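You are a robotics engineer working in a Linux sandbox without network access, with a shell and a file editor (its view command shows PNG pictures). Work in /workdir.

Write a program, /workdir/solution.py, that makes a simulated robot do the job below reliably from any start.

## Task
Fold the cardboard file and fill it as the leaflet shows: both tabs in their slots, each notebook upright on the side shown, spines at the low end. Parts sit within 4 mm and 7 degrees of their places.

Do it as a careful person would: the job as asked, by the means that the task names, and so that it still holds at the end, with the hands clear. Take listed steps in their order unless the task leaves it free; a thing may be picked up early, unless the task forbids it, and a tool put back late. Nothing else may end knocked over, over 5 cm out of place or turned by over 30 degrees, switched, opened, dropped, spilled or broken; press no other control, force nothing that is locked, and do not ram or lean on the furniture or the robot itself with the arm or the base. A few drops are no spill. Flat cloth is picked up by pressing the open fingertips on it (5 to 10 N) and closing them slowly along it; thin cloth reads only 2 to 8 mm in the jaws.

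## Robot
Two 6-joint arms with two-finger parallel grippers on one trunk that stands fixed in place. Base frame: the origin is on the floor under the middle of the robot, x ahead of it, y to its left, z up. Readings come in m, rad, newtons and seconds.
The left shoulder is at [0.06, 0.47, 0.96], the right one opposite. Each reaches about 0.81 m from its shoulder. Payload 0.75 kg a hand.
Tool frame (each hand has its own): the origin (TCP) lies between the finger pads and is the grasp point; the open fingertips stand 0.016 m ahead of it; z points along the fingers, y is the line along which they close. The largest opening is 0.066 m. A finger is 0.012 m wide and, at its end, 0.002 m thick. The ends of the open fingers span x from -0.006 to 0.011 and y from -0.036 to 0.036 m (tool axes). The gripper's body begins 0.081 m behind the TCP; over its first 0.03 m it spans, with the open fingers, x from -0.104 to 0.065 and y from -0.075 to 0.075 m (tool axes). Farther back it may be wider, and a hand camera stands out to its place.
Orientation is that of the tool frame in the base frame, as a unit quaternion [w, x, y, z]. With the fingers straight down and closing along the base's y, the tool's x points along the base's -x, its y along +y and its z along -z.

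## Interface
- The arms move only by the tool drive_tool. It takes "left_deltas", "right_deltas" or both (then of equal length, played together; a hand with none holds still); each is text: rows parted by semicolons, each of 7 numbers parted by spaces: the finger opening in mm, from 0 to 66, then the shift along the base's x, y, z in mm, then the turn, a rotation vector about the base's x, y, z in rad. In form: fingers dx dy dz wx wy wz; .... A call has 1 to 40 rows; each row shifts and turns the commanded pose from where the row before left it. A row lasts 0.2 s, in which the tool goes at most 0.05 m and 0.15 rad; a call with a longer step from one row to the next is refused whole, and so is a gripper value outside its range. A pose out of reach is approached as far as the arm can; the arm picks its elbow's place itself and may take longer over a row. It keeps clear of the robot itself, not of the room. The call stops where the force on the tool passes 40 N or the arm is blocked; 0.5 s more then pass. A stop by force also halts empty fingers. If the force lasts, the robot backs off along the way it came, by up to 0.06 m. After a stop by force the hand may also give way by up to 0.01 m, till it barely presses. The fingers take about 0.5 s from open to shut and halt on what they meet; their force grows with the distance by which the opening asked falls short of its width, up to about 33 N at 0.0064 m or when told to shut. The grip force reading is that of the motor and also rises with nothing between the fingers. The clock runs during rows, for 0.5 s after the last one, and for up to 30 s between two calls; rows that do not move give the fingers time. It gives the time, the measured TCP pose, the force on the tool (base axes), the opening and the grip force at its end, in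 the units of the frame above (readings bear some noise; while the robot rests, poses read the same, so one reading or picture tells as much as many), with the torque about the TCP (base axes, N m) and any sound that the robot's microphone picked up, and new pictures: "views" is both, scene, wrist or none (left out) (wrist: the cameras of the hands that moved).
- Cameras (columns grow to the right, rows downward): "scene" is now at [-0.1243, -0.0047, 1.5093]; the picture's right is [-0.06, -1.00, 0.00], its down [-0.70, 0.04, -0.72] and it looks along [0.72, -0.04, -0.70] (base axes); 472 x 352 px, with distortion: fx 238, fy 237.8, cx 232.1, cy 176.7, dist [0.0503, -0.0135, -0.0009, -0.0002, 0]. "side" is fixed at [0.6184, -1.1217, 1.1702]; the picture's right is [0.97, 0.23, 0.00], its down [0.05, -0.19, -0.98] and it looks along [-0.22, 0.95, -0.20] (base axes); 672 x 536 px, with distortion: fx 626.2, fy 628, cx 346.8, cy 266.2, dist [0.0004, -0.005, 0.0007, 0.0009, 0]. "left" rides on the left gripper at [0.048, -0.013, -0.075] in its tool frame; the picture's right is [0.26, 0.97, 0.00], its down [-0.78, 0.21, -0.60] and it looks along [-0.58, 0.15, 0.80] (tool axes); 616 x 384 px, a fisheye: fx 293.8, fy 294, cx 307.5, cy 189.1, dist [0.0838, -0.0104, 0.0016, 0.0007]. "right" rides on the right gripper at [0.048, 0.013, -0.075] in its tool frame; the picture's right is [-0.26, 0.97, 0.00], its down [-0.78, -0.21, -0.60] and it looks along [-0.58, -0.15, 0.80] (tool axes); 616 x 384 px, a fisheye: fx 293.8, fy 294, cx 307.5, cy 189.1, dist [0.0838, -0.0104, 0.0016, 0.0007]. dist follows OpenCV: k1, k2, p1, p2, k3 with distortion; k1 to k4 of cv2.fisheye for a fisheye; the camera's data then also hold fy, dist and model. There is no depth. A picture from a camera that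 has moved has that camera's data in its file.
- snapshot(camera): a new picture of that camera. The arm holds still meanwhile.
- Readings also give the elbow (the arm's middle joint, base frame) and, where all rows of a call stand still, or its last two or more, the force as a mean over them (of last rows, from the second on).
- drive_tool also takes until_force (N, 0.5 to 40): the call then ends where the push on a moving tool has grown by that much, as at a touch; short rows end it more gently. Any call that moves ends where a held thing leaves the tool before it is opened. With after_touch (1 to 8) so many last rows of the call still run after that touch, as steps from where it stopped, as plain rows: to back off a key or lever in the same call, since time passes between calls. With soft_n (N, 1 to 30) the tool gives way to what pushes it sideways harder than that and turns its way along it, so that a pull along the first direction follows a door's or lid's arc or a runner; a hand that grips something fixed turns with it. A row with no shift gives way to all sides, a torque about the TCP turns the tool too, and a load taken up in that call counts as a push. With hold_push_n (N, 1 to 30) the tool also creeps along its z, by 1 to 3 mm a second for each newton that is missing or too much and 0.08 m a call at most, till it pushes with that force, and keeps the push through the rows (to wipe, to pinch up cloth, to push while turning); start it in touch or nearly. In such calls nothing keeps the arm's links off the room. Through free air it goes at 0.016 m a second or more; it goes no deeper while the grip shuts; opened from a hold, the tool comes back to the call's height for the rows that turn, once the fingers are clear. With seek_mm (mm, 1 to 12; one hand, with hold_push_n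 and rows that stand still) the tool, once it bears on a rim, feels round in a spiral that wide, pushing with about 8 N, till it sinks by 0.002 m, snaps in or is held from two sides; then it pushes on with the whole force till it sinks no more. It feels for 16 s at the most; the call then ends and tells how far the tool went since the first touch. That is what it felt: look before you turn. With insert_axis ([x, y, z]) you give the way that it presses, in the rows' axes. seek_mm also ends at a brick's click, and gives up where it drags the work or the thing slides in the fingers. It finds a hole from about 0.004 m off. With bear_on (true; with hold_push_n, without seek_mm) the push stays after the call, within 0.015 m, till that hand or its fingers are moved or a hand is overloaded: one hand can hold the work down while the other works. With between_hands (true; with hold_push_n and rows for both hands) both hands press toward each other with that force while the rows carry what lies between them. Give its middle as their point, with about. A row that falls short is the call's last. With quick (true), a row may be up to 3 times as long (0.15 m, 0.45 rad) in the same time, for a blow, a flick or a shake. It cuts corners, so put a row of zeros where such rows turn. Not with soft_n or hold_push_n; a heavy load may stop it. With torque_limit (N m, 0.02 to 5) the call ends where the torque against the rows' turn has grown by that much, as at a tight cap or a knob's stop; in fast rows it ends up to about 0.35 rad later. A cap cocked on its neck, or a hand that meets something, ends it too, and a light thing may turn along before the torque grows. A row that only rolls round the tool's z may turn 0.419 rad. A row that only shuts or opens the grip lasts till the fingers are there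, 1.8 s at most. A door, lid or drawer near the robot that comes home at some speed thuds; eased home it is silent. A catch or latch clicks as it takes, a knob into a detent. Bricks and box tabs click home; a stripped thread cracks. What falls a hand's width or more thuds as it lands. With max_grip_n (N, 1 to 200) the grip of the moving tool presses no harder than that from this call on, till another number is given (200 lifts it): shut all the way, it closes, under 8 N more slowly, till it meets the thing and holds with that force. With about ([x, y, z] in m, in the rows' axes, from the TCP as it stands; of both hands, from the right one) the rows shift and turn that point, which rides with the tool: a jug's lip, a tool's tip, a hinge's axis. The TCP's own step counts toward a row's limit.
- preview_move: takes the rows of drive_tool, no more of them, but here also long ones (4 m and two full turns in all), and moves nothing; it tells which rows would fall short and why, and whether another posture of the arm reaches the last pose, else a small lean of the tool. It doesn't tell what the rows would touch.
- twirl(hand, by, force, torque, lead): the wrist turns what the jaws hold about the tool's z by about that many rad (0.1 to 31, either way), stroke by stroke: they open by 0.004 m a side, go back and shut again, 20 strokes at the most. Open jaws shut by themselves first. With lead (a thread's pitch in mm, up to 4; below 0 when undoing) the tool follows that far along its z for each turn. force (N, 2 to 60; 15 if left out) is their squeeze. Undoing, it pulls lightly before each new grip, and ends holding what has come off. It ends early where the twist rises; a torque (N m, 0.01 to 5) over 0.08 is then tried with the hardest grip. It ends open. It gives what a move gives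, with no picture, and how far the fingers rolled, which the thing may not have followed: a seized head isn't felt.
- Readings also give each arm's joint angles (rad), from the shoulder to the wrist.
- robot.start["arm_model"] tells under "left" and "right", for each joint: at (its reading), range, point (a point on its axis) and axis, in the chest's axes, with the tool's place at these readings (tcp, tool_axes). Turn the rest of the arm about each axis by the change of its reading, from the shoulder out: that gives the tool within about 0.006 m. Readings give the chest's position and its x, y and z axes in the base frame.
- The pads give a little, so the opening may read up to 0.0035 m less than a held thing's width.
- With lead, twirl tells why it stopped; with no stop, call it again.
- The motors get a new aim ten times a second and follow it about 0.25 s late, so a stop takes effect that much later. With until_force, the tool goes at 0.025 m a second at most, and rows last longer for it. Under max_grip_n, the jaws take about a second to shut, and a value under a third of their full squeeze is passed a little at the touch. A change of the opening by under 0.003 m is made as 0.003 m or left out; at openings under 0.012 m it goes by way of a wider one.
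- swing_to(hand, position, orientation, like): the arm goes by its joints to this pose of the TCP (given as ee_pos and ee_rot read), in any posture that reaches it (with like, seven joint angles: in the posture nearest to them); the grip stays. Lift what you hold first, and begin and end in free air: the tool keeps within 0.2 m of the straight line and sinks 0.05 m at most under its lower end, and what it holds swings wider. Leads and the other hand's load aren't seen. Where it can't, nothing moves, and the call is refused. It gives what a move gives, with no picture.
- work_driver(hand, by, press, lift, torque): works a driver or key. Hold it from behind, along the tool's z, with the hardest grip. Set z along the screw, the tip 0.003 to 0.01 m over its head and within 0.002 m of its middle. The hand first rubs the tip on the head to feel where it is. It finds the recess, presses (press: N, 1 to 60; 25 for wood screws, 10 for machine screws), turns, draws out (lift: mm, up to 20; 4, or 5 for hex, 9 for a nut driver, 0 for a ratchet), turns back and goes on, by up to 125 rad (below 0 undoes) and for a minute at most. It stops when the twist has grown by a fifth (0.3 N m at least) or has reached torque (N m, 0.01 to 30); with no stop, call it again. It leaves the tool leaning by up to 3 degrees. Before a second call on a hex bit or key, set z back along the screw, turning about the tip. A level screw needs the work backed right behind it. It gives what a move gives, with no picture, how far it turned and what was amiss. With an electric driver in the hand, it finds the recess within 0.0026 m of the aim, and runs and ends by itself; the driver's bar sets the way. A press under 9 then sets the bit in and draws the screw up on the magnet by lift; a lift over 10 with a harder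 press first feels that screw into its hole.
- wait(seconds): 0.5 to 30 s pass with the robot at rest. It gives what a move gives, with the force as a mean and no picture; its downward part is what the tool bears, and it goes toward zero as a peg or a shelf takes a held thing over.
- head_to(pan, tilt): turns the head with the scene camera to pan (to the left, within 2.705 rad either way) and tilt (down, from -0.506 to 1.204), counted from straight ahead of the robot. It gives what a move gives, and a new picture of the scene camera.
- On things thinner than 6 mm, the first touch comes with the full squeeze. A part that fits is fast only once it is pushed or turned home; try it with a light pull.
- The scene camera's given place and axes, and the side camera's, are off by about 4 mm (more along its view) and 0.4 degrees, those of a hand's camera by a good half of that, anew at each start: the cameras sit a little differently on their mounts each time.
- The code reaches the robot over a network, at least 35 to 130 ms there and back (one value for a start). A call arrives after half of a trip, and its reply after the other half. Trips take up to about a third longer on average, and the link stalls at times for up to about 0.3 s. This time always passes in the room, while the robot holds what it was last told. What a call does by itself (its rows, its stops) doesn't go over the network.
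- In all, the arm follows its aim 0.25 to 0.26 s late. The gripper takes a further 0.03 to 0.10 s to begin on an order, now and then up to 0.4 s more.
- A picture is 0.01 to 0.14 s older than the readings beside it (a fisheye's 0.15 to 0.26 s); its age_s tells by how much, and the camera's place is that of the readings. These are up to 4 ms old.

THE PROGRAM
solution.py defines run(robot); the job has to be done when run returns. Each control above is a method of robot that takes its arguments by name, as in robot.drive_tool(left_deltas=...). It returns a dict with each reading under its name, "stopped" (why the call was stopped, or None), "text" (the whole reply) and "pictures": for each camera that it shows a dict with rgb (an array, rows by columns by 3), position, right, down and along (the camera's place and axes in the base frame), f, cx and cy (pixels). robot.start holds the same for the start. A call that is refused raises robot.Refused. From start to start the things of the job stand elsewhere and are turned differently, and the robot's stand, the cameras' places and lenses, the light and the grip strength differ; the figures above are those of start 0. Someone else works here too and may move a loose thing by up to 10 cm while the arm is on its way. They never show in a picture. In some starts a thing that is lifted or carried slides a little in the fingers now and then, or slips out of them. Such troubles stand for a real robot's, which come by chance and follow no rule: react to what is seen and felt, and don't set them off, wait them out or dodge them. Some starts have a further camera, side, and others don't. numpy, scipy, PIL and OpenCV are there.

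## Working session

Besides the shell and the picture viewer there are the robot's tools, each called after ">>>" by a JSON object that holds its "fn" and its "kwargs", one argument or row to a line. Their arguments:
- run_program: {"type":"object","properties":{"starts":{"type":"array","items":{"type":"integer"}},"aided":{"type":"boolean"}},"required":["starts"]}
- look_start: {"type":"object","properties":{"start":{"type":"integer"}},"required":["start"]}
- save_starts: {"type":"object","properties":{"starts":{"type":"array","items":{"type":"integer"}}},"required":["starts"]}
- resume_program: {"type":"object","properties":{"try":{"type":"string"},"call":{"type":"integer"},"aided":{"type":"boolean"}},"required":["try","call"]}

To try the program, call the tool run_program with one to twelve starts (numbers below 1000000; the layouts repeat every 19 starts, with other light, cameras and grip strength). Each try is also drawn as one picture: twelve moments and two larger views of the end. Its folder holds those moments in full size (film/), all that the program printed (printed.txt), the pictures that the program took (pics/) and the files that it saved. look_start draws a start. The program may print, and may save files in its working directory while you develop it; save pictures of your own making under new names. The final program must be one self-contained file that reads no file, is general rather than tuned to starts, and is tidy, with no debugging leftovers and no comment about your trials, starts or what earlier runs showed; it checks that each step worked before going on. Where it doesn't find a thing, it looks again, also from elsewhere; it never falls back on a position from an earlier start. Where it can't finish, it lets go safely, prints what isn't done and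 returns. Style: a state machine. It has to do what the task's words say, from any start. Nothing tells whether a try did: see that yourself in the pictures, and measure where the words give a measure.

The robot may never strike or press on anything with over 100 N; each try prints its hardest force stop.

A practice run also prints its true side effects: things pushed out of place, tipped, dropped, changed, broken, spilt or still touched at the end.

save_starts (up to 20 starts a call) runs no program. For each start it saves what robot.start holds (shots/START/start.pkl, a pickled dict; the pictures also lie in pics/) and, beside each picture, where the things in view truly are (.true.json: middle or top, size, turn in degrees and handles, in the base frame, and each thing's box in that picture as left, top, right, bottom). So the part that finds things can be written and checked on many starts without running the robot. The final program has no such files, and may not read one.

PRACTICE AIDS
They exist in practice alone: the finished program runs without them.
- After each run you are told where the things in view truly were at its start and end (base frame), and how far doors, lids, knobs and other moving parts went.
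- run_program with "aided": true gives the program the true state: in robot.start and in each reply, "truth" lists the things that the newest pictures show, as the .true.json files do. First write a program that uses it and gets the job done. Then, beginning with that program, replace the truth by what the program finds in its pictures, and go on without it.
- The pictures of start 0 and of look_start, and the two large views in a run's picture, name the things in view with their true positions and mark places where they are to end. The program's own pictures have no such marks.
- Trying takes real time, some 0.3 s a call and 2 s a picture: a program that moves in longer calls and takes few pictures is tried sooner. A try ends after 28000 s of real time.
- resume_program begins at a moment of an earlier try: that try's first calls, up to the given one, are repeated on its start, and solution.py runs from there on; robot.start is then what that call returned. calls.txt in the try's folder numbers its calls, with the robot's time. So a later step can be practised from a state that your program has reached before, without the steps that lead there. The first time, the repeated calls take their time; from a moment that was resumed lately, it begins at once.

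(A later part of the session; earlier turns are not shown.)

```bash
cd /workdir && cat src/75_eyes.py src/45_fit.py src/65_books.py
```

```text
# ----------------------------------------------------------------- looking

class Eyes:
    """Chooses where to look from, and tells what is there."""

    def __init__(self, robot, room):
        self.robot, self.room = robot, room
        self.chance = np.random.default_rng(0)

    def scene(self, *head):
        reply = self.robot.head_to(pan=head[0], tilt=head[1]) if head else self.robot.snapshot(camera='scene')
        picture = reply['pictures']['scene']
        return View(picture, camera_place(picture)).balance(np.array([450, 150]))

    def survey(self, elsewhere):
        """Find everything on the table with the head's camera; gives the state of the blank."""
        aside = elsewhere * self.chance.uniform(-1, 1, 2) * (0.3, 0.12)
        views = [self.scene(*np.array([pan, 0.8]) + aside) for pan in (0.6, -0.35, 0.15)][::-1]
        state = find_blank(views)
        rack, merit, _ = sight_rack(BOOKS, views[0], np.array([550, 0, 0]), 416, 180)
        leaflet, share = sight_leaflet(views, np.array([650, 200, -90]), 352, 78)
        if merit < 1 or share < 0.5:
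            raise Trouble(f'the {"rack" if merit < 1 else "leaflet"} is not in sight')
        self.room.put_rack(rack, BOOKS)
        self.room.put_leaflet(leaflet)
        map_table(self.room, views, state)
        return state

    def look_round(self):
        """Notice if the rack, with the notebooks that wait in it, or the leaflet has been moved."""
        view, waiting = self.scene(), [book for book in BOOKS if self.room.in_rack(book)]
        if waiting:
            rack, merit, before = sight_rack(waiting, view, self.room.rack, 112, 48)
            if merit > max(1, 1.5 * before):
                self.room.put_rack(rack, waiting)
        leaflet, share = sight_leaflet([view], self.room.leaflet, 112, 42)
        if share > 0.8:
            self.room.put_leaflet(leaflet)

    def sight_book(self, book):
        """Notice if a notebook stands elsewhere than it is thought to, in the rack or on the table."""
        spot, merit, before = sight_rack([book], self.scene(), spot_of(self.room.books[book.name] @ inverse(book.slot)), 416, 180)
        if merit > max(0.5, 1.5 * before):
            frame = on_table(spot) @ book.slot
            in_rack = box_distance(frame[:3, 3], *self.room.things['rack']) < 0
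            self.room.put(book, frame if in_rack else on_table(spot_of(frame)))

    def sight_file(self, state, reach, turn):
        """Where the head's camera sees the file in some shape, the rack aside."""
        view = self.scene()
        rack = view.project(carry(on_table(self.room.rack), outline_of(RACK)))
        cv2.fillConvexPoly(view.usable, cv2.convexHull(np.int32(rack)), 0)
        return match_outline([view], partial(contour, state), state[:3], reach, turn)[0]

    def in_the_way(self, arm, boxes=()):
        return [*boxes, *self.room.things.values(), *arm.partner.boxes(arm.partner.target)]

    def places(self, arm, things, slopes, count, had, steep):
        """Joint angles for looking at some points; slopes tells what a view measures."""
        candidates = viewpoints(arm, self.room, things, (275, 400), self.chance, 60, steep)
        if len(candidates) < 12:
            candidates = np.vstack([candidates, viewpoints(arm, self.room, things, (400, 560), self.chance, 60, steep)])
        return most_telling(candidates, lambda joints: slopes(arm.lens.but(place=arm.camera(joints))), count, arm.goal, had)

    @staticmethod
    def look_from(arm, places):
        views = []
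        for joints in places:
            arm.travel(joints)
            views.append(arm.look())
        return views

    def file_places(self, arm, state, focus, count, had, boxes):
        """Where to look at the file from, above all at some of its panels."""
        def slopes(view):
            edge = view.but(boxes=boxes).trace(contour, state)
            shown = view.shows(view.project(edge.points))
            in_focus = (shown * focus[edge.panel]).sum() / focus[EDGE_PANEL].sum()
            return (state_slopes(state, edge) / view.pixel_size(edge.points)[:, None])[shown] * shown.mean() ** 2 * (0.1 + in_focus)

        points = each(panel_frames(state)[EDGE_PANEL], EDGE_POINTS)
        stressed = np.resize(points[focus[EDGE_PANEL]][::7], (len(points) // 10, 3))
        return self.places(arm, np.vstack([points[::7], stressed]), slopes, count, had, 0.55 if self.room.reserved else 0.72)

    def find_file(self, arm, guesses, creases, boxes=(), earlier=()):
        """The file's state. Looks again while it is unclear, above all at some creases, or not as first guessed."""
        focus = np.array([name in creases or not creases for name in PANELS])
        watched = [0, 1, *[SLOT[name] for name in creases if name[0] not in ('top', 'inner')]]
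        expected, aim, places, boxes = guesses[0], guesses[0], [], self.in_the_way(arm, boxes)
        views = [view.balance(aim[:2]).but(boxes=boxes) for view in earlier]
        for count in (2, 1, 1):
            more = self.file_places(arm, aim, focus, count, places, boxes)
            places += more
            views += [view.balance(aim[:2]).but(boxes=boxes) for view in self.look_from(arm, more)]
            state, doubt, share = fit_file(views, guesses, 24, 9)
            if share < 0.8:
                state, doubt, share = max((state, doubt, share), fit_file(views, guesses, 160, 60), key=lambda fit: fit[2])
            surprising = any(fold.done(state) != fold.done(expected) for fold in FOLDS)
            if share > 0.87 and doubt[watched].max() < 3.5 and (len(places) > 2 or not surprising):
                break
            if share > 0.65:
                aim, guesses = state, [np.r_[state[:3], guess[3:]] for guess in guesses]
        if share < (0.68 if spot_distance(state[:3], expected[:3]) < 8 else 0.75):
            raise Lost('the file is not where it should be')
        return state

    @staticmethod
    def still_there(view, outline, frame):
        """Whether a view shows the outline of a thing about where it was."""
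        fitting = snap([view], outline, frame, freedom((4, 4, 1), (0.1, 0.1, 1.5)), (9, 6, 4, 3))[1]
        return len(fitting) >= 0.4 * view.shows(view.project(view.trace(outline).points)).sum()

    def find_book(self, arm, book, frame, fit=fit_book):
        """The frame of a notebook that is about where it is thought to be, and the views that show it."""
        def slopes(view):
            edge = view.but(boxes=boxes).trace(book_outline, book, frame)
            shown = view.shows(view.project(edge.points))
            return view.slopes(edge, frame)[shown] * freedom(1, 0.3) * shown.sum() / (len(shown) + 10)

        boxes, places, views = self.room.hiding(book) + arm.partner.boxes(arm.partner.target), [], []
        for count in (2, 1, 1):
            more = self.places(arm, carry(frame, outline_of(book.size)), slopes, count, places, 0.45)
            places += more
            views += self.look_from(arm, more)
            in_colour = [book_view(view, book, boxes) for view in views]
            found = fit(in_colour, book, frame)
            share, weight = book_shown(in_colour, book, found)
            if (share > 0.65 and weight > 15) or (len(views) == 4 and share > 0.5 and weight > 5):
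                return found, views
        raise Trouble(f'the {book.name} notebook is not where it should be')


# -------------------------------------------------------- finding the file

def support(views, state):
    """For each panel, how many of its edge points the pictures should show, and how many of them they do."""
    counts = np.zeros((2, len(PANELS)))
    for view in views:
        edge = view.trace(contour, state)
        peaks = view.find_edges(edge, 2.5)[1]
        weights = np.where(edge.outer, 1, 0.5) * np.isfinite(peaks)
        counts += [np.bincount(edge.panel, w, len(PANELS)) for w in (weights, weights * np.clip(np.nan_to_num(peaks) / 0.5, 0, 1))]
    return counts


def borne_out(views, state):
    shown, found = support(views, state).sum(1)
    return found / max(shown, 70 * len(views))


def likely_states(views, state, reach, turn):
    """The state with the file moved to the two different spots where its outline fits best."""
    spots = match_outline(views, partial(contour, state), state[:3], reach, turn)
    return [np.r_[spot, state[3:]] for spot in (spots[0], *spots[spot_distance(spots, spots[0]) > 20][:1])]


def bent(state, name, angle):
    """The state with one crease at an angle; the two at the top of a wall count as one."""
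    if name[0] != 'top':
        return altered(state, {name: angle})
    top = min(0.9 * angle, 85)
    return altered(state, {name: top, ('inner', name[1]): angle - top})


def search_crease(views, state, name, likely):
    """Turn one crease to where the pictures bear its panels out best, with a liking for some angles."""
    panel, hanging = PANELS[name], MOVED_BY[:, SLOT[name] - 3]
    own = hanging if name[0] == 'top' else np.arange(len(PANELS)) == NUMBER[name]
    fine, angles, merits = np.arange(-10, 10, 4 if name[0] == 'ear' else 1), [], []
    for angle in range(5, 180 if name[0] == 'top' else 90, 20):
        trial, merit = bent(state, name, angle), np.zeros((len(fine), len(PANELS)))
        parent = panel_frames(trial)[NUMBER[panel.parent]]
        turns = parent @ hinge(panel.point, panel.axis, fine) @ inverse(parent)
        for view in views:
            edge = view.trace(contour, trial)
            for part, frames in ((edge.only(hanging[edge.panel]), turns), (edge.only(~hanging[edge.panel]), HERE)):
                merit += view.evidence(part, frames, 3) @ np.eye(len(PANELS))[part.panel]
        angles.extend(angle + fine)
        merits.extend(merit[:, own | ~hanging].sum(1) + np.maximum(merit[:, hanging & ~own].sum(1), 0))
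    strange = np.minimum(abs(np.subtract.outer(angles, likely)).min(1) / 20, 4 if name[0] == 'ear' else 2)
    return angles[np.argmax(merits - 6 * strange)]


def refine(views, state, spread, reaches=(6, 4, 3, 3)):
    """Draw the outline onto the edges in the pictures. Gives the state and how doubtful each figure of it stays."""
    start = state
    for reach in reaches:
        slopes, misses = [], []
        for view in views:
            edge = view.trace(contour, state)
            miss, peaks = view.find_edges(edge, reach, edge.foot[:, None])
            weights = np.where(peaks > 0.25, np.where(edge.outer, 1, 0.6), 0)
            slopes.append(state_slopes(state, edge) * (weights / view.pixel_size(edge.points))[:, None])
            misses.append(miss * weights)
        slopes = np.vstack(slopes) / 2
        state = state + robust_step(slopes, np.concatenate(misses) / 2, spread, max(0.5, reach / 6), state - start)
    return state, np.sqrt(np.diag(np.linalg.inv(slopes.T @ slopes + np.diag(spread ** -2.0))))


LOOSE, RIGID = np.array([6, 6, 3] + [6] * 12), np.array([6, 6, 3] + [0.001] * 12)


def locked(state):
    """The state as latched walls allow it, and how free each of its figures is."""
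    spread, squared = LOOSE.copy(), max(state[SLOT['side', s]] for s in (FIRST, SECOND)) > 80
    for e in (LOW, TALL):
        if latched(state, e):
            outer, ears = 90 if squared else 86, [('ear', s, e) for s in (FIRST, SECOND)]
            angles = {('outer', e): outer, ('top', e): 89, ('inner', e): 90, **dict.fromkeys(ears, outer - 0.5)}
            state, spread = altered(state, angles), altered(spread, dict.fromkeys(angles, 0.2 if squared else 1))
    if latched(state, LOW) and latched(state, TALL):
        upright = {('side', s): 90.5 for s in (FIRST, SECOND) if state[SLOT['side', s]] > 88}
        state, spread = altered(state, upright), altered(spread, dict.fromkeys(upright, 0.2))
    return state, spread


def fit_file(views, guesses, reach, turn):
    """The state that the pictures show, how doubtful its figures are, and the share of its outline that they bear out."""
    def crease(state, name):
        return state[SLOT[name]] + (state[SLOT['inner', name[1]]] if name[0] == 'top' else 0)

    def merit(state):
        shown, found = support(views, state).sum(1)
        strange = sum(min(min(abs(crease(state, name) - crease(guess, name)) for guess in guesses) / 20, 3) for name in creases)
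        return found - 0.7 * shown - 2 * strange

    fast = [e for e in (LOW, TALL) if all(latched(guess, e) for guess in guesses)]
    creases = [name for name in SLOT if name[0] == 'side' or (name[0] != 'inner' and name[-1] not in fast)]
    starts = [refine(views, start, LOOSE)[0] for guess in guesses for start in likely_states(views, guess, reach, turn)]
    state = max(starts, key=merit)
    for name in creases:
        likely = [crease(guess, name) for guess in guesses]
        shown, found = support(views, state)[:, MOVED_BY[:, SLOT[name] - 3]].sum(1)
        if np.ptp(likely) > 4 or found < 0.85 * shown:
            angle = search_crease(views, state, name, likely)
            if abs(angle - crease(state, name)) > 3:
                state = max(state, refine(views, bent(state, name, angle), LOOSE, (4, 3))[0], key=merit)
    state, spread = locked(state)
    fits = [refine(views, start, spread, (4, 3, 2)) for start in (state, likely_states(views, state, 8, 3)[0])]
    state, doubt = max(fits, key=lambda fit: merit(fit[0]))
    return state, doubt, borne_out(views, state)

# ---------------------------------------------------------- the notebooks
# A notebook's frame: the origin under its middle, x from the spine to the fore-edge.

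# Its weight in N; its redness and yellowness; the mix of red, green and blue in which it stands out; where it stands in
# the rack and where it ends in the file; how deep it is gripped; the grips, by the fingers' lean and their place along
# its top; how far to the second side of its place it comes over the file and goes down; and the gates it may come
# through: so far behind its place and so high.
Book = namedtuple('Book', 'name size weight tint mix slot place depth grips aside gates')
BOOKS = (Book('orange', np.array([150, 22, 185]), 4.8, (0.4, 0.4), (0.85, 0, -1.1), shift(0, 36, 10), shift(0, -14.5, CARD),
              30, ((0, 0), (15, 3), (30, 2), (75, -16), (88, -14), (60, -22)), (7, 7), ((0, 160),)),
         Book('green', np.array([155, 24, 210]), 6.1, (-0.2, 0.2), (-2.3, 2.3, -0.45), shift(0, -36, 10), shift(0, 14, CARD),
              21, ((0, 0), (15, 3), (30, 5), (45, 5), (60, 3), (72, 0), (82, -5)), (12, -1), ((0, 212), (185, 156))))


def filed_before(book):
    return BOOKS[:[other.name for other in BOOKS].index(book.name)]


def standing(frame, size):
    return frame @ shift(z=size[2] / 2), size / 2


def outline_of(size):
    return grid(np.linspace(-0.5, 0.5, 7), (-0.5, 0.5), (0, 1)) * size


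FILE_BOXES = [standing(shift(x), np.array([length, 68, height])) for x, length, height in ((0, 198, 72), (25, 148, 97), (55, 88, 126))]


def book_hold(book, lean, x):
    depth = book.depth if lean < 70 else book.depth - 4
    return hand((x, 0, book.size[2] - depth), (cs(lean)[1], 0, -cs(lean)[0]), Y)


def hover(tip):
    return up(back(tip, 75), 45)


def way_in(book, gate):
    """From the gate to the mouth of the file, and down to its floor; as frames from the notebook's place."""
    over, down = book.aside
    return pose(origin=[(-gate[0], over, gate[1]), (0, over, 154), (0, down, 152), (0, down, 108), (0, down, 66), (0, 0, 44)])


def way_out(draw, turn):
    """Up from where a notebook stands, as 6 frames from there.

    Far out the shoulder cannot raise it: so it may first be drawn back along the rack, and swung in about the wrist.
    """
    swung = shift(-draw) @ hinge((-210, 0, 0), Z, turn)
    return [HERE, shift(z=8), shift(-draw, 0, 8), *[up(swung, height) for height in (8, 76, 140)]]


WAYS_OUT = np.array([way_out(*way) for way in ((0, 0), (60, 0), (110, 0), (160, 0), (170, 35))])


def book_route(book, frame, places, gate, way):
    """A notebook's frames on the way to each place: 6 to lift it; 6 across to the gate; then in."""
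    out = frame @ WAYS_OUT[way]
    start, height = spot_of(out[-1]), out[-1, 2, 3] - TABLE
    down = places[:, None] @ way_in(book, gate)
    t = np.linspace(1 / 6, 5 / 6, 5)[:, None]
    across = on_table(start + spot_way(start, spot_of(down[:, 0]))[:, None] * t)
    across = across @ pose(origin=Z * (height + np.minimum(2 * t, 1) * (gate[1] - height)))
    return np.concatenate([np.broadcast_to(out, (len(places), 6, 4, 4)), across, down, places[:, None]], 1)


def misplaced(book, frame, state):
    """How far a notebook is from its place; a degree counts as half a millimetre."""
    middle = shift(z=book.size[2] / 2)
    off = untwist(inverse(on_table(state[:3]) @ book.place @ middle) @ frame @ middle)
    return max(np.hypot(*off[:2]), np.degrees(np.linalg.norm(off[3:])) / 2)


class Load:
    """A notebook in a hand, and the way by which it came."""

    def __init__(self, arm, book, frame):
        self.arm, self.book, self.trail = arm, book, [frame]
        self.seen_at(frame)

    def seen_at(self, frame):
        self.hold = inverse(frame) @ self.arm.tip

    @property
    def frame(self):
        return self.arm.tip @ inverse(self.hold)

    @property
    def held(self):
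        return abs(self.arm.width + 1.5 - self.book.size[1]) < 4

    @property
    def lag(self):
        """How far the hand has stayed above where it was sent."""
        return (self.arm.tip - self.arm.target)[2, 3]

    def can_follow(self, frames, room):
        path = np.array(fill_in(self.frame, frames, 40, 0.2)) @ self.hold
        return self.arm.reach.margins(path[None], room, 0.05)[0].max() > 0.04

    def take(self):
        self.arm.grip(0, FULL)
        if not self.held:
            raise Trouble(f'the fingers missed the {self.book.name} notebook')
        self.arm.load = self.book.weight

    def reach(self, frame, step):
        """Take the notebook to a frame; false if it meets something or comes to rest on it."""
        arrived = self.arm.move(frame @ self.hold, step=step, angle=0.07)
        if not self.held:
            raise Trouble(f'the {self.book.name} notebook slipped from the fingers')
        return arrived and self.lag < 7

    def lower(self, *frames):
        """The same in short steps, each corrected by what the one before fell short."""
        for frame in fill_in(self.frame, frames, 14, 1):
            start = self.arm.goal
            if not self.reach(frame, 5):
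                return False
            self.arm.trim(start)
        return True

    def bring(self, *frames, step=16):
        for frame in frames:
            if not self.reach(frame, step):
                raise Trouble(f'the {self.book.name} notebook met something')
            self.trail.append(frame)

    def set_down(self, frame):
        """Go down until the notebook stands, hand its weight over, and open the fingers a little."""
        for depth in (0, 3, 6, 9):
            if not self.reach(up(frame, -depth), 3) or self.lag > 3:
                break
        if self.lag - depth > 9:
            raise Trouble(f'the {self.book.name} notebook does not go down')
        self.arm.relax()
        self.arm.grip(self.book.size[1] + 10)

    def retreat(self, room):
        """Go back with the notebook to where there is bare table to stand it on, or else to where it came from."""
        outline, others = outline_of(self.book.size), room.without(self.book.name)
        while len(self.trail) > 2:
            here = self.trail.pop()
            self.reach(here, 8)
            spots = spot_of(here) + grid((0, -50, 50, -100, 100), (0, -50, 50, -100, 100), [0])
            for low in on_table(spots[others.holds(outline, spots, 30) & (here[2, 3] > TABLE + 130)]):
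                path = np.array(fill_in(here, [here, up(low, here[2, 3] - TABLE), up(low, 4)], 40, 1))
                if others.distance(carry(path, outline) + 25 * Z).min() > 15 and self.can_follow(path, others):
                    self.bring(*path, step=8)
                    return low
        return self.trail[0]

    def leave(self, room):
        """Take the hand away, having put down what it still holds."""
        if self.held:
            frame = self.retreat(room)
            room.put(self.book, frame)
            self.set_down(frame)
        elif self.arm.load:
            height = self.trail[0][2, 3] - TABLE if len(self.trail) < 5 else 0
            room.put(self.book, up(on_table(spot_of(self.frame)), height))
        self.arm.load = 0
        self.arm.grip(self.book.size[1] + 12)
        self.arm.move(up(self.arm.target, self.book.depth + 30), step=6)
        self.arm.grip(WIDE)
```

```bash
cd /workdir && python3 dev/vv.py 094_248:60 094_248:62 094_248:78 094_248:77f; grep -nE "RECOVER|STOP|SHORT|MOVED|^   (orange|green)|orange:|green:|END" runs/094_start248/out.txt | sed -E 's/ F [0-9?\/]+ S [0-9?\/]+ L [0-9?\/]+ T [0-9?\/]+//' | cut -c1-190 | head -60
```

```text
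2:  67 lift first low ear:0(0.31)   @354,134,-70 STOP the force on the tool passed its limit at 44 N
28:   orange r4 true tilt 0.0 err -1.2,-0.0,0.1 yaw -0.1 seen 0.1,-0.0  
29:   orange held2 true @-0.9,6.1,157.5 yaw -1.9 tilt 0.0 err -0.7,0.4,-0.6 yaw 0.9 seen -0.2,0.2  
30:   orange held2 true @-5.6,8.0,147.5 yaw 0.1 tilt 1.0 err -0.1,0.3,0.5 yaw -0.4 seen -1.1,0.0  (file err -5.6,2.3,0.0)
31:   orange l2 true @-6.7,1.6,-0.5 yaw 1.1 tilt 0.0 err -1.0,2.2,0.3 yaw -1.0 seen -0.0,0.0  (file err -6.5,2.5,0.2)
32:   orange l2 true @0.4,-2.4,-0.5 yaw 0.1 tilt 0.0 err 0.1,1.5,0.3 yaw -0.9 seen -0.0,0.0  (file err 0.5,1.7,-0.1)
33: 771 orange:(75, -16),(0, 160),1(0.39) @336,-80,-31 (file err 0.5,1.3,0.2) (file err 0.2,0.2,-1.6)
34:   orange l2 true @0.4,-2.4,-0.5 yaw 0.1 tilt 0.0 err -0.0,0.2,0.0 yaw 0.5 seen -0.0,-0.0  
35:   orange r2 true tilt 0.0 err 0.3,-1.2,-0.2 yaw 0.5 seen 0.0,0.0  
36: 795 orange                       @336,-80,-31 v4 (file err -1.0,1.7,-0.1 v4) RECOVER(no room to put the orange notebook in its place)
37:   orange l2 true @0.4,-2.4,-0.5 yaw 0.1 tilt 0.0 err 0.1,1.2,0.1 yaw 0.0 seen 0.0,0.0  
38:   orange r2 true tilt 0.0 err 0.1,-0.9,-0.5 yaw 0.5 seen -0.1,0.0  
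39: 814 orange                       @336,-80,-31 (file err -0.2,1.3,0.2) RECOVER(no room to put the orange notebook in its place)
40:   orange l2 true @0.4,-2.4,-0.5 yaw 0.1 tilt 0.0 err 0.3,0.0,-0.6 yaw 0.5 seen 0.0,0.0  
41:   green r3 true tilt 0.0 err -1.2,0.1,-1.0 yaw -0.3 seen 0.0,-0.0  
42:   green held2 true @-0.4,13.0,212.0 yaw 0.1 tilt 0.0 err 0.5,0.3,-0.6 yaw -0.0 seen -0.5,-0.0  
43:   green held2 true @-7.3,3.0,146.0 yaw 1.1 tilt 0.0 err 0.2,0.2,-0.9 yaw -0.6 seen -0.6,0.0  (file err -7.6,3.2,0.4)
44:   green held2 true @-2.7,3.3,151.0 yaw -0.9 tilt 2.0 err 1.1,-0.3,-0.9 yaw -0.2 seen 1.6,-0.7  (file err 0.2,2.2,-0.2)
45:   green held2 true @1.9,1.4,146.0 yaw 0.1 tilt 0.0 err -0.3,0.4,-0.9 yaw 0.2 seen -0.8,-0.7  (file err 1.5,2.2,-0.1)
46: 949 green:(82, -5),(0, 212),1(0.36) @336,-79,-31 v4 (file err -0.2,0.1,0.4 v4) (file err 0.4,2.4,-0.4) RECOVER(the green notebook does not go into the file)
47:   orange l2 true @0.5,-2.5,-0.5 yaw 0.1 tilt 0.0 err -1.5,-0.4,-0.5 yaw 0.3 seen -0.0,0.0  
48:   green r2 true tilt 0.0 err -0.0,-0.2,-0.6 yaw 0.1 seen 0.1,0.1  
49: 970 green                        @336,-79,-31 e3 (file err 0.2,-2.9,-0.5) RECOVER(no room to put the green notebook in its place)
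50:   orange l2 true @0.5,-2.5,-0.5 yaw 0.1 tilt 0.0 err -1.5,0.1,0.1 yaw 0.3 seen 0.0,-0.0  
51:   green r2 true tilt 0.0 err -0.8,-0.3,-0.5 yaw 0.1 seen 0.1,0.1  
52: 992 green                        @336,-79,-31 (file err -0.0,1.2,0.6) RECOVER(no room to put the green notebook in its place)
53:   orange l2 true @0.5,-2.5,-0.5 yaw 0.1 tilt 0.0 err 0.5,-0.1,-0.1 yaw 0.5 seen -0.0,-0.0  
54:   green r2 true tilt 0.0 err -0.7,-0.5,-0.3 yaw 0.2 seen 0.0,0.1  
55:1016 green                        @336,-79,-31 (file err 0.0,1.5,-0.5) RECOVER(no room to put the green notebook in its place)
56:   orange l2 true @0.5,-2.5,-0.5 yaw 0.1 tilt 0.0 err -0.0,0.3,0.3 yaw 0.3 seen 0.0,0.0  
57:   green r2 true tilt 0.0 err -0.6,-0.1,-0.7 yaw 0.0 seen 0.1,0.1  
58:1037 green                        @336,-79,-31 v3 (file err -0.3,0.7,0.4 v3) RECOVER(no room to put the green notebook in its place)
59:   orange l2 true @0.5,-2.5,-0.5 yaw 0.1 tilt 0.0 err -1.1,-0.1,-0.2 yaw 0.7 seen -0.0,-0.0  
60:   green r2 true tilt 0.0 err -0.3,-0.5,-0.7 yaw 0.3 seen 0.1,0.1  
61:1064 green                        @336,-79,-31 v4 (file err -0.1,1.4,-0.3 v4) RECOVER(no room to put the green notebook in its place)
62:   orange l2 true @0.5,-2.5,-0.5 yaw 0.1 tilt 0.0 err -0.3,0.5,0.2 yaw 0.5 seen -0.0,-0.0  
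63:END (look)  sim 1876 real 2076 cpu 431
```

View /workdir/dev/a.png

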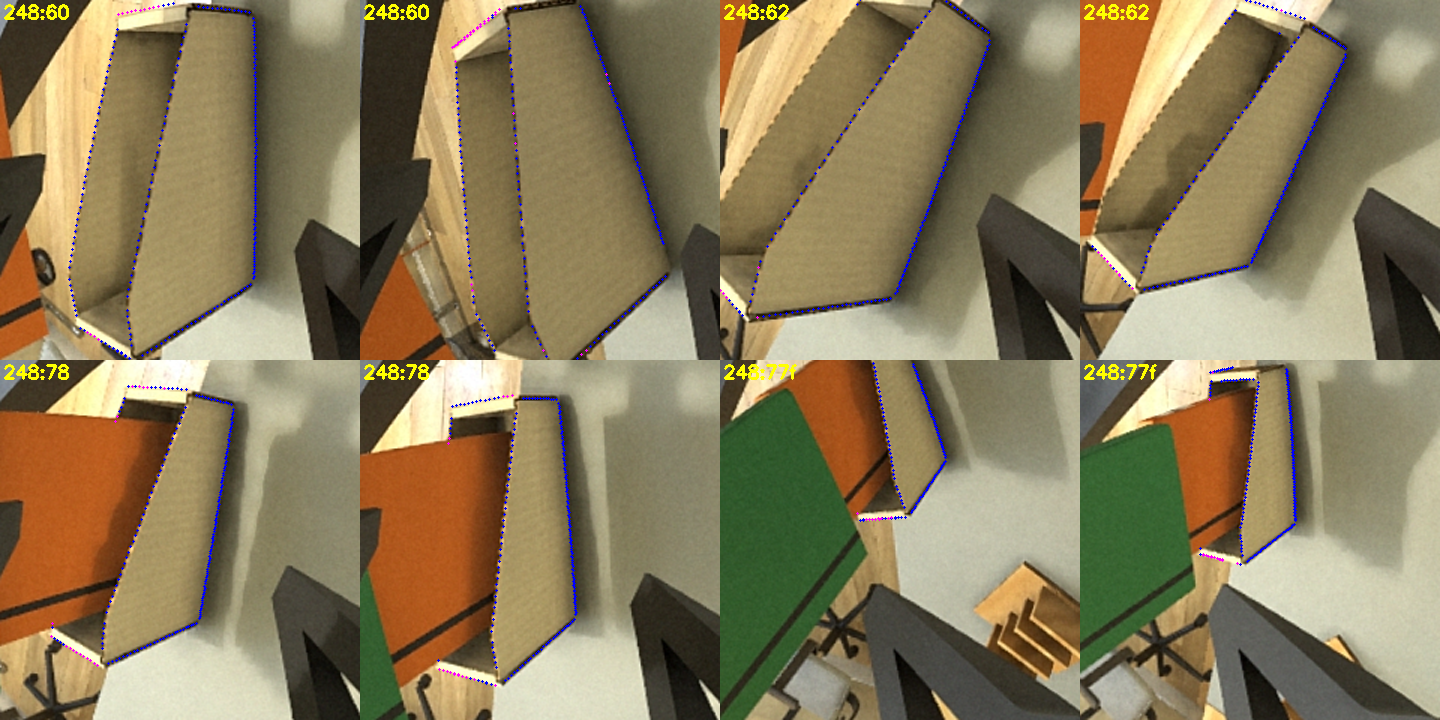

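```bash
cd /workdir && cat dev/spy.py && cat dev/vv.py dev/ls.py
```

```text
"""Development harness: logs, marks for resuming, and the true state."""
import sys,pickle,glob,os,time,traceback,json
sys.path.insert(0,'/workdir/dev')
import sol
from sol import *
np.set_printoptions(precision=1,suppress=True,linewidth=200)
AB={'fs':('side',-1),'ss':('side',1),'fsle':('ear',-1,-1),'fste':('ear',-1,1),'ssle':('ear',1,-1),'sste':('ear',1,1),'tow':('outer',1),'twt':('top',1),'tiw':('inner',1),'low':('outer',-1),'lwt':('top',-1),'liw':('inner',-1)}
PIV={k:PANELS[n].point for k,n in AB.items()}; PIV.update(fste=(94,-92.8,1.5),sste=(94,92.8,1.5),fsle=(-94,-61.2,1.5),ssle=(-94,61.2,1.5))
def short(name): return ''.join(w[0] for w in name.replace('cardboard file','').split()) if name.startswith('cardboard file') else None
W=np.eye(4); PLATFORM=TRUNK["platform"]
def true_file(th,old):
    st=np.zeros(15) if old is None else old.copy(); t={short(n):x for n,x in th.items() if short(n) is not None}
    for k,n in AB.items():
        if k in t: st[SLOT[n]]=t[k]['now']
    A=[];B=[];U=[];V=[]
    for k,x in t.items():
        if k=='': A.append((0,0,1.5)); B.append(x['centre'])
        elif k in AB: M=panel_frame(AB[k],st); U.append(M[:3,:3]@PANELS[AB[k]].axis); V.append(x['axis']); A.append(carry(M,PIV[k])); B.append(x['pivot'])
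    if len(A)<2: return st,99,list(AB)
    A=np.array(A); B=1000*np.array(B); a0,b0=A.mean(0),B.mean(0)
    R=Rotation.align_vectors(np.vstack([B-b0,100*np.array(V)]),np.vstack([A-a0,100*np.array(U)]))[0].as_matrix()
    st[:3]=spot_of(W@pose(R,b0-R@a0)); return st,np.degrees(np.arccos(min(1,R[2,2]))),[k for k in AB if k not in t]
def text(st,stale=()):
    a=lambda *ks:'/'.join('%.0f%s'%(st[SLOT[AB[k]]]+0.,'?'*(k in stale)) for k in ks).replace('-0','0')
    return '@%.0f,%.0f,%.0f F %s S %s L %s T %s'%(*st[:3],a('fs','fsle','fste'),a('ss','ssle','sste'),a('low','lwt','liw'),a('tow','twt','tiw'))
class Spy:
    def __init__(s,robot):
        s.r=robot; s.start=robot.start; s.Refused=robot.Refused; s.out=open('out.txt','w',buffering=1); s.truth={t['name']:t for t in robot.start.get('truth',[])}; s.fresh={}; s.notes=[]; s.time=0
    def pr(s,*a): print(*a,file=s.out)
    def __getattr__(s,name):
        def call(**kw):
            try: r=getattr(s.r,name)(**kw)
            except s.Refused as e: s.notes.append('REFUSED %s %s'%(name,str(e)[:90])); raise
            s.time=r.get('time_s',s.time)
            if name in('snapshot','head_to') or kw.get('views'): t={t['name']:t for t in r.get('truth',[])}; s.truth.update(t); s.fresh.update(t)
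            for l in r['text'].split('\n'):
                if l.startswith('heard'): s.notes.append(l[7:])
                elif 'left the tool' in l: s.notes.append('slip')
                elif l.startswith('stopped'):
                    s.notes.append('STOP '+l.split(':')[1].split('(')[0].strip()[:50])
                    if name=='swing_to': s.notes.append(l+str(np.round(kw['like'],2).tolist())+str(r[kw['hand']+'_joint angles'])+str(r[kw['hand']+'_ft_force']))
                elif 'short' in l and not l.startswith('stops so') and name=='drive_tool': s.notes.append('SHORT '+l[:100])
            return r
        return call
def pack(v): return dict(lens={k:x for k,x in v.lens.items() if k!='rgb'},png=cv2.imencode('.png',v.rgb)[1],place=v.place)
def unpack(d,side='left'): return View({**d['lens'],'rgb':cv2.imdecode(d['png'],1)},d['place'],free_of_fingers(side) if side else None)
KEPT=[0]
def keep(kind,**d):
    with open('data%s.pkl'%(KEPT[0]//25 or ''),'ab') as f: pickle.dump((kind,d),f)
    KEPT[0]+=1
def records(run):
    for i in range(20):
        p=run+'/data%s.pkl'%(i or '')
        if not os.path.exists(p): return
        with open(p,'rb') as f:
            while True:
                try: yield pickle.load(f)
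                except EOFError: break
START=int(os.getcwd().split('start')[-1]) if 'start' in os.getcwd() else None
def true_book(truth,b):
    t=truth[b.name+' notebook']; return W@on_table((*1000*np.array(t['centre'][:2]),t['yaw']))@shift(z=1000*t['centre'][2]-b.size[2]/2-TABLE),t['tilt']
def ints(v): return ','.join('%.0f'%(x+0.) for x in v).replace('-0','0')
def tenths(v): return ','.join('%.1f'%x for x in v)
_call=Arm.call; JOB=[None]; SHOOT=[]
def traced(arm,control,**kw):
    _call(arm,control,**kw); j=JOB[0]
    if j is not None and j.state is not None:
        r=arm.reply; d=dict(n=arm.robot.r._n,side=arm.side,control=control,doing=j.doing,state=j.state,target=arm.target,tip=arm.tip,goal=arm.goal,joints=arm.joints,opening=arm.opening,width=arm.width,force=arm.read('ft_force'),grip=arm.read('grasp_force'),push=arm.push,stopped=r['stopped'],rows=kw.get(arm.side+'_deltas','').count(';')+1,bias=arm.bias,errors=arm.reach.errors,fn=[f.name for f in traceback.extract_stack(limit=6)[:-1] if f.name not in('drive','play','perform')][-2:])
        if control!='swing_to' and any(j.doing.startswith(x) for x in SHOOT) and arm.tip[2,3]<TABLE+130:
            p=arm.robot.r.snapshot(camera=arm.side); d['view']=pack(View(p['pictures'][arm.side],arm.camera(arm.joints))); d['true']=true_file({t['name']:t for t in p.get('truth',[])},j.true)
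        with open('trace.pkl','ab') as f: pickle.dump(d,f)
Arm.call=traced
class SpyEyes(Eyes):
    def scene(s,*head):
        v=super().scene(*head)
        if head: keep('scene',view=pack(v),head=head,truth=list(s.robot.truth.values()))
        return v
    def look_from(s,arm,places):
        views=Eyes.look_from(arm,places); s.views+=views; return views
    def find_file(s,arm,guesses,creases,boxes=(),earlier=()):
        s.views=[]; j=s.job; s.robot.fresh={}; st=None; t0=time.process_time()
        try: st=super().find_file(arm,guesses,creases,boxes,earlier); return st
        finally:
            doing=j.doing; j.note_truth(st,len(s.views),bool(boxes))
            keep('file',views=[pack(v) for v in s.views],side=arm.side,before=j.state,expected=j.expected,guesses=guesses,creases=creases,boxes=s.in_the_way(arm,boxes),true=j.true,found=st,doing=doing,truth=dict(s.robot.truth))
    def find_book(s,arm,book,frame,fit=fit_book):
        s.views=[]; r=s.robot; r.fresh={}; F=None; j=s.job; boxes=s.room.hiding(book)+arm.partner.boxes(arm.partner.target)
        try: F,V=super().find_book(arm,book,frame,fit); return F,V
        finally:
            keep('book',views=[pack(v) for v in s.views],side=arm.side,book=book.name,frame=frame,held=fit is not fit_book,tip=arm.partner.target,read=arm.partner.tip,boxes=boxes,found=F,state=j.state,truth=dict(r.truth),arm=arm.partner.boxes(arm.partner.target),filed={n:s.room.things[n] for n in j.filed})
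            if book.name+' notebook' in r.fresh:
                T,tilt=true_book(r.fresh,book); m=shift(z=book.size[2]/2); j.true=true_file(r.truth,j.true)[0]; P=inverse(on_table(j.true[:3])@book.place)@T
                txt='   %s %s%d true%s tilt %.1f'%(book.name,'held' if fit is not fit_book else arm.side[0],len(s.views),' @'+tenths(P[:3,3])+' yaw %.1f'%spot_of(P)[2] if abs(P[:2,3]).max()<250 and arm.side=='left' else '',tilt)
                if F is not None: txt+=' err '+tenths((inverse(T@m)@F@m)[:3,3])+' yaw %.1f seen %s'%(spot_of(inverse(T)@F)[2],tenths(np.degrees(untwist(inverse(on_table(spot_of(F)))@F)[3:5])))
            else: txt='   %s unseen'%book.name
            r.pr(txt,'FAILED'*(F is None),' '.join(r.notes)); r.notes.clear()
    def still_there(s,view,outline,frame):
        ok=Eyes.still_there(view,outline,frame); j=s.job; what=outline.args
        keep('hover',view=pack(view),side=j.working.side,what=what if outline.func is contour else (what[0].name,what[1]),boxes=view.boxes,state=j.state,true=true_file(s.robot.truth,j.true)[0],truth=dict(s.robot.truth),doing=j.doing,ok=ok)
        if not ok: s.robot.notes.append('MOVED?')
        return ok
class Logged(Job):
    true=None; doing='begin'; stop_at=None; force={}
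    def __init__(s,robot):
        super().__init__(robot); s.eyes=SpyEyes(robot,s.room); s.eyes.job=s; s.eyes.views=[]
    def calibrate(s):
        if s.robot.truth:
            W[:]=HERE; W[:]=on_table(s.state[:3])@inverse(on_table(true_file(s.robot.truth,None)[0][:3])); keep('W',W=W.copy())
        return super().calibrate()
    def choose_way(s,step):
        s.doing=step.name; w=super().choose_way(step)
        if step.name in s.force: order=s.force[step.name]; n=len(step.moves(s.state)); w=w//n*n+order[(s.tries[step.name]-1)%len(order)]
        s.doing='%s:%s(%.2f)'%(step.name.replace('the ',''),w if isinstance(step,Fold) else '%s,%s,%d'%s.planner.ways_to_load(step)[w],s.planner.ease(step,s.state,s.state[None,:3])[w,0]); return w
    def slide(s,arm,script):
        s.doing='slide %s %s'%(arm.side[0],ints(spot_of(on_table(s.state[:3])@script.carried[-1]))); return super().slide(arm,script)
    def decide(s):
        nxt=super().decide()
        if s.stop_at and s.stop_at(s,nxt): return None
        return nxt
    def recover(s,trouble): s.robot.notes.append('RECOVER(%s)'%str(trouble)[:60]); return super().recover(trouble)
    def note_truth(s,st=None,n=0,brief=False):
        r=s.robot; t=''
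        if r.truth:
            s.true,tilt,stale=true_file(r.fresh,s.true); t=text(s.true,stale)+(' TILT %.0f'%tilt if tilt>1.5 else '')
            if st is None: t+=' LOST'
            else:
                d=st-s.true; d[:3]=spot_way(s.true[:3],st[:3].copy()); bad=['%s%+.0f'%(k,d[SLOT[x]]) for k,x in AB.items() if abs(d[SLOT[x]])>(4 if x[0] in('side','outer') else 9) and k not in stale]
                t+=' e%.0f'%np.hypot(*d[:2])*int(np.hypot(*d[:2])>2.5)+' yaw%+.0f'%d[2]*int(abs(d[2])>1.5)+(' !'+','.join(bad) if bad else '')+' v%d'%n*(n>2)
            if st is not None and (brief or s.filed):
                e='(file err %s%s)'%(tenths(spot_of(inverse(on_table(s.true[:3]))@on_table(st[:3]))),' v%d'%n*(n>2)); t+=' '+e
                if brief: r.notes.append(e); return
        elif st is not None: t=text(st)
        r.pr('%4d %-28s %s %s'%(r.r._n,s.doing,t,' '.join(r.notes))); r.notes.clear(); s.doing='(look)'
def launch(robot,cls,**attrs):
    spy=Spy(robot); t=time.time(); pickle.dump(dict(spy.start),open('start.pkl','wb')); job=JOB[0]=cls(spy)
    for k,v in attrs.items(): setattr(cls,k,staticmethod(v) if callable(v) else v)
    try: job.run(job.survey)
    except Exception: spy.pr(traceback.format_exc()[-900:])
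    spy.pr('END',job.doing,' '.join(spy.notes),'sim %.0f real %.0f cpu %.0f'%(spy.time,time.time()-t,time.process_time()))
"""python3 dev/vv.py tag[/view]...: crops with the true (file) or expected (book) outline"""
from ds import *
import spy
def crop(v,P,size=240,sc=1.5):
    c=np.clip(np.median(P,0).astype(int)-size//2,0,(616-size,384-size)); return cv2.resize(v.rgb[c[1]:c[1]+size,c[0]:c[0]+size],None,fx=sc,fy=sc,interpolation=cv2.INTER_CUBIC),lambda P:(P-c+.5)*sc-.5
def overlay(v,w,e,t,P=None):
    m,pk=w.find_edges(e,3); Q=v.project(e.points); im,f=crop(v,Q if P is None else P)
    for (x,y),g,n in zip(f(Q),(pk>.25)&(abs(m)<1.6),np.isnan(pk)):
        if not n: cv2.circle(im,(int(round(x)),int(round(y))),1,(0,0,255) if g else (255,0,255),-1)
    return caption(im,t)
def load(tag):
    R=list(records('/workdir/runs/'+tag.split(':')[0].replace('_','_start')))
    for k,d in R:
        if k=='W': spy.W[:]=d['W']
    return R[int(tag.split(':')[1])]
if __name__=='__main__':
    ims=[]
    for a in sys.argv[1:]:
        tag,*which=a.rstrip('f').split('/'); k,d=load(tag)
        for i,p in enumerate(d['views'] if 'views' in d else [d['view']]):
            if which and str(i) not in which[0]: continue
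            v=unpack(p,d['side'])
            if k=='book' and not a.endswith('f'):
                b=[x for x in BOOKS if x.name==d['book']][0]; T=d['found'] if d['found'] is not None else true_book(d['truth'],b)[0]; w=book_view(v,b,d['boxes']); e=w.trace(book_outline,b,T); P=v.project(carry(T,outline_of(b.size)))
            else:
                st=d['true'] if 'true' in d else true_file(d['truth'],d['state'])[0]; boxes=d['boxes']
                if k=='book': b=[x for x in BOOKS if x.name==d['book']][0]; boxes=[*d['filed'].values(),*d['arm'],standing(d['frame'],b.size)]
                w=v.balance(st[:2]).but(boxes=boxes); e=w.trace(contour,st); P=None
            ims.append(overlay(v,w,e,a[4:],P))
    sheet(ims,4)
from ds import *
import spy
for i,(k,d) in enumerate(records('/workdir/runs/'+sys.argv[1].replace('_','_start'))):
    if i>=int(sys.argv[2]) and i<=int(sys.argv[3]): print(i,k[0]+d.get('side','')[:1],d.get('doing',d.get('book'))[:6],len(d.get('views',[])),tenths(spot_of(inverse(on_table(d['true'][:3]))@on_table(d['found'][:3]))) if k=='file' and d['found'] is not None else '',end=' | ')
```

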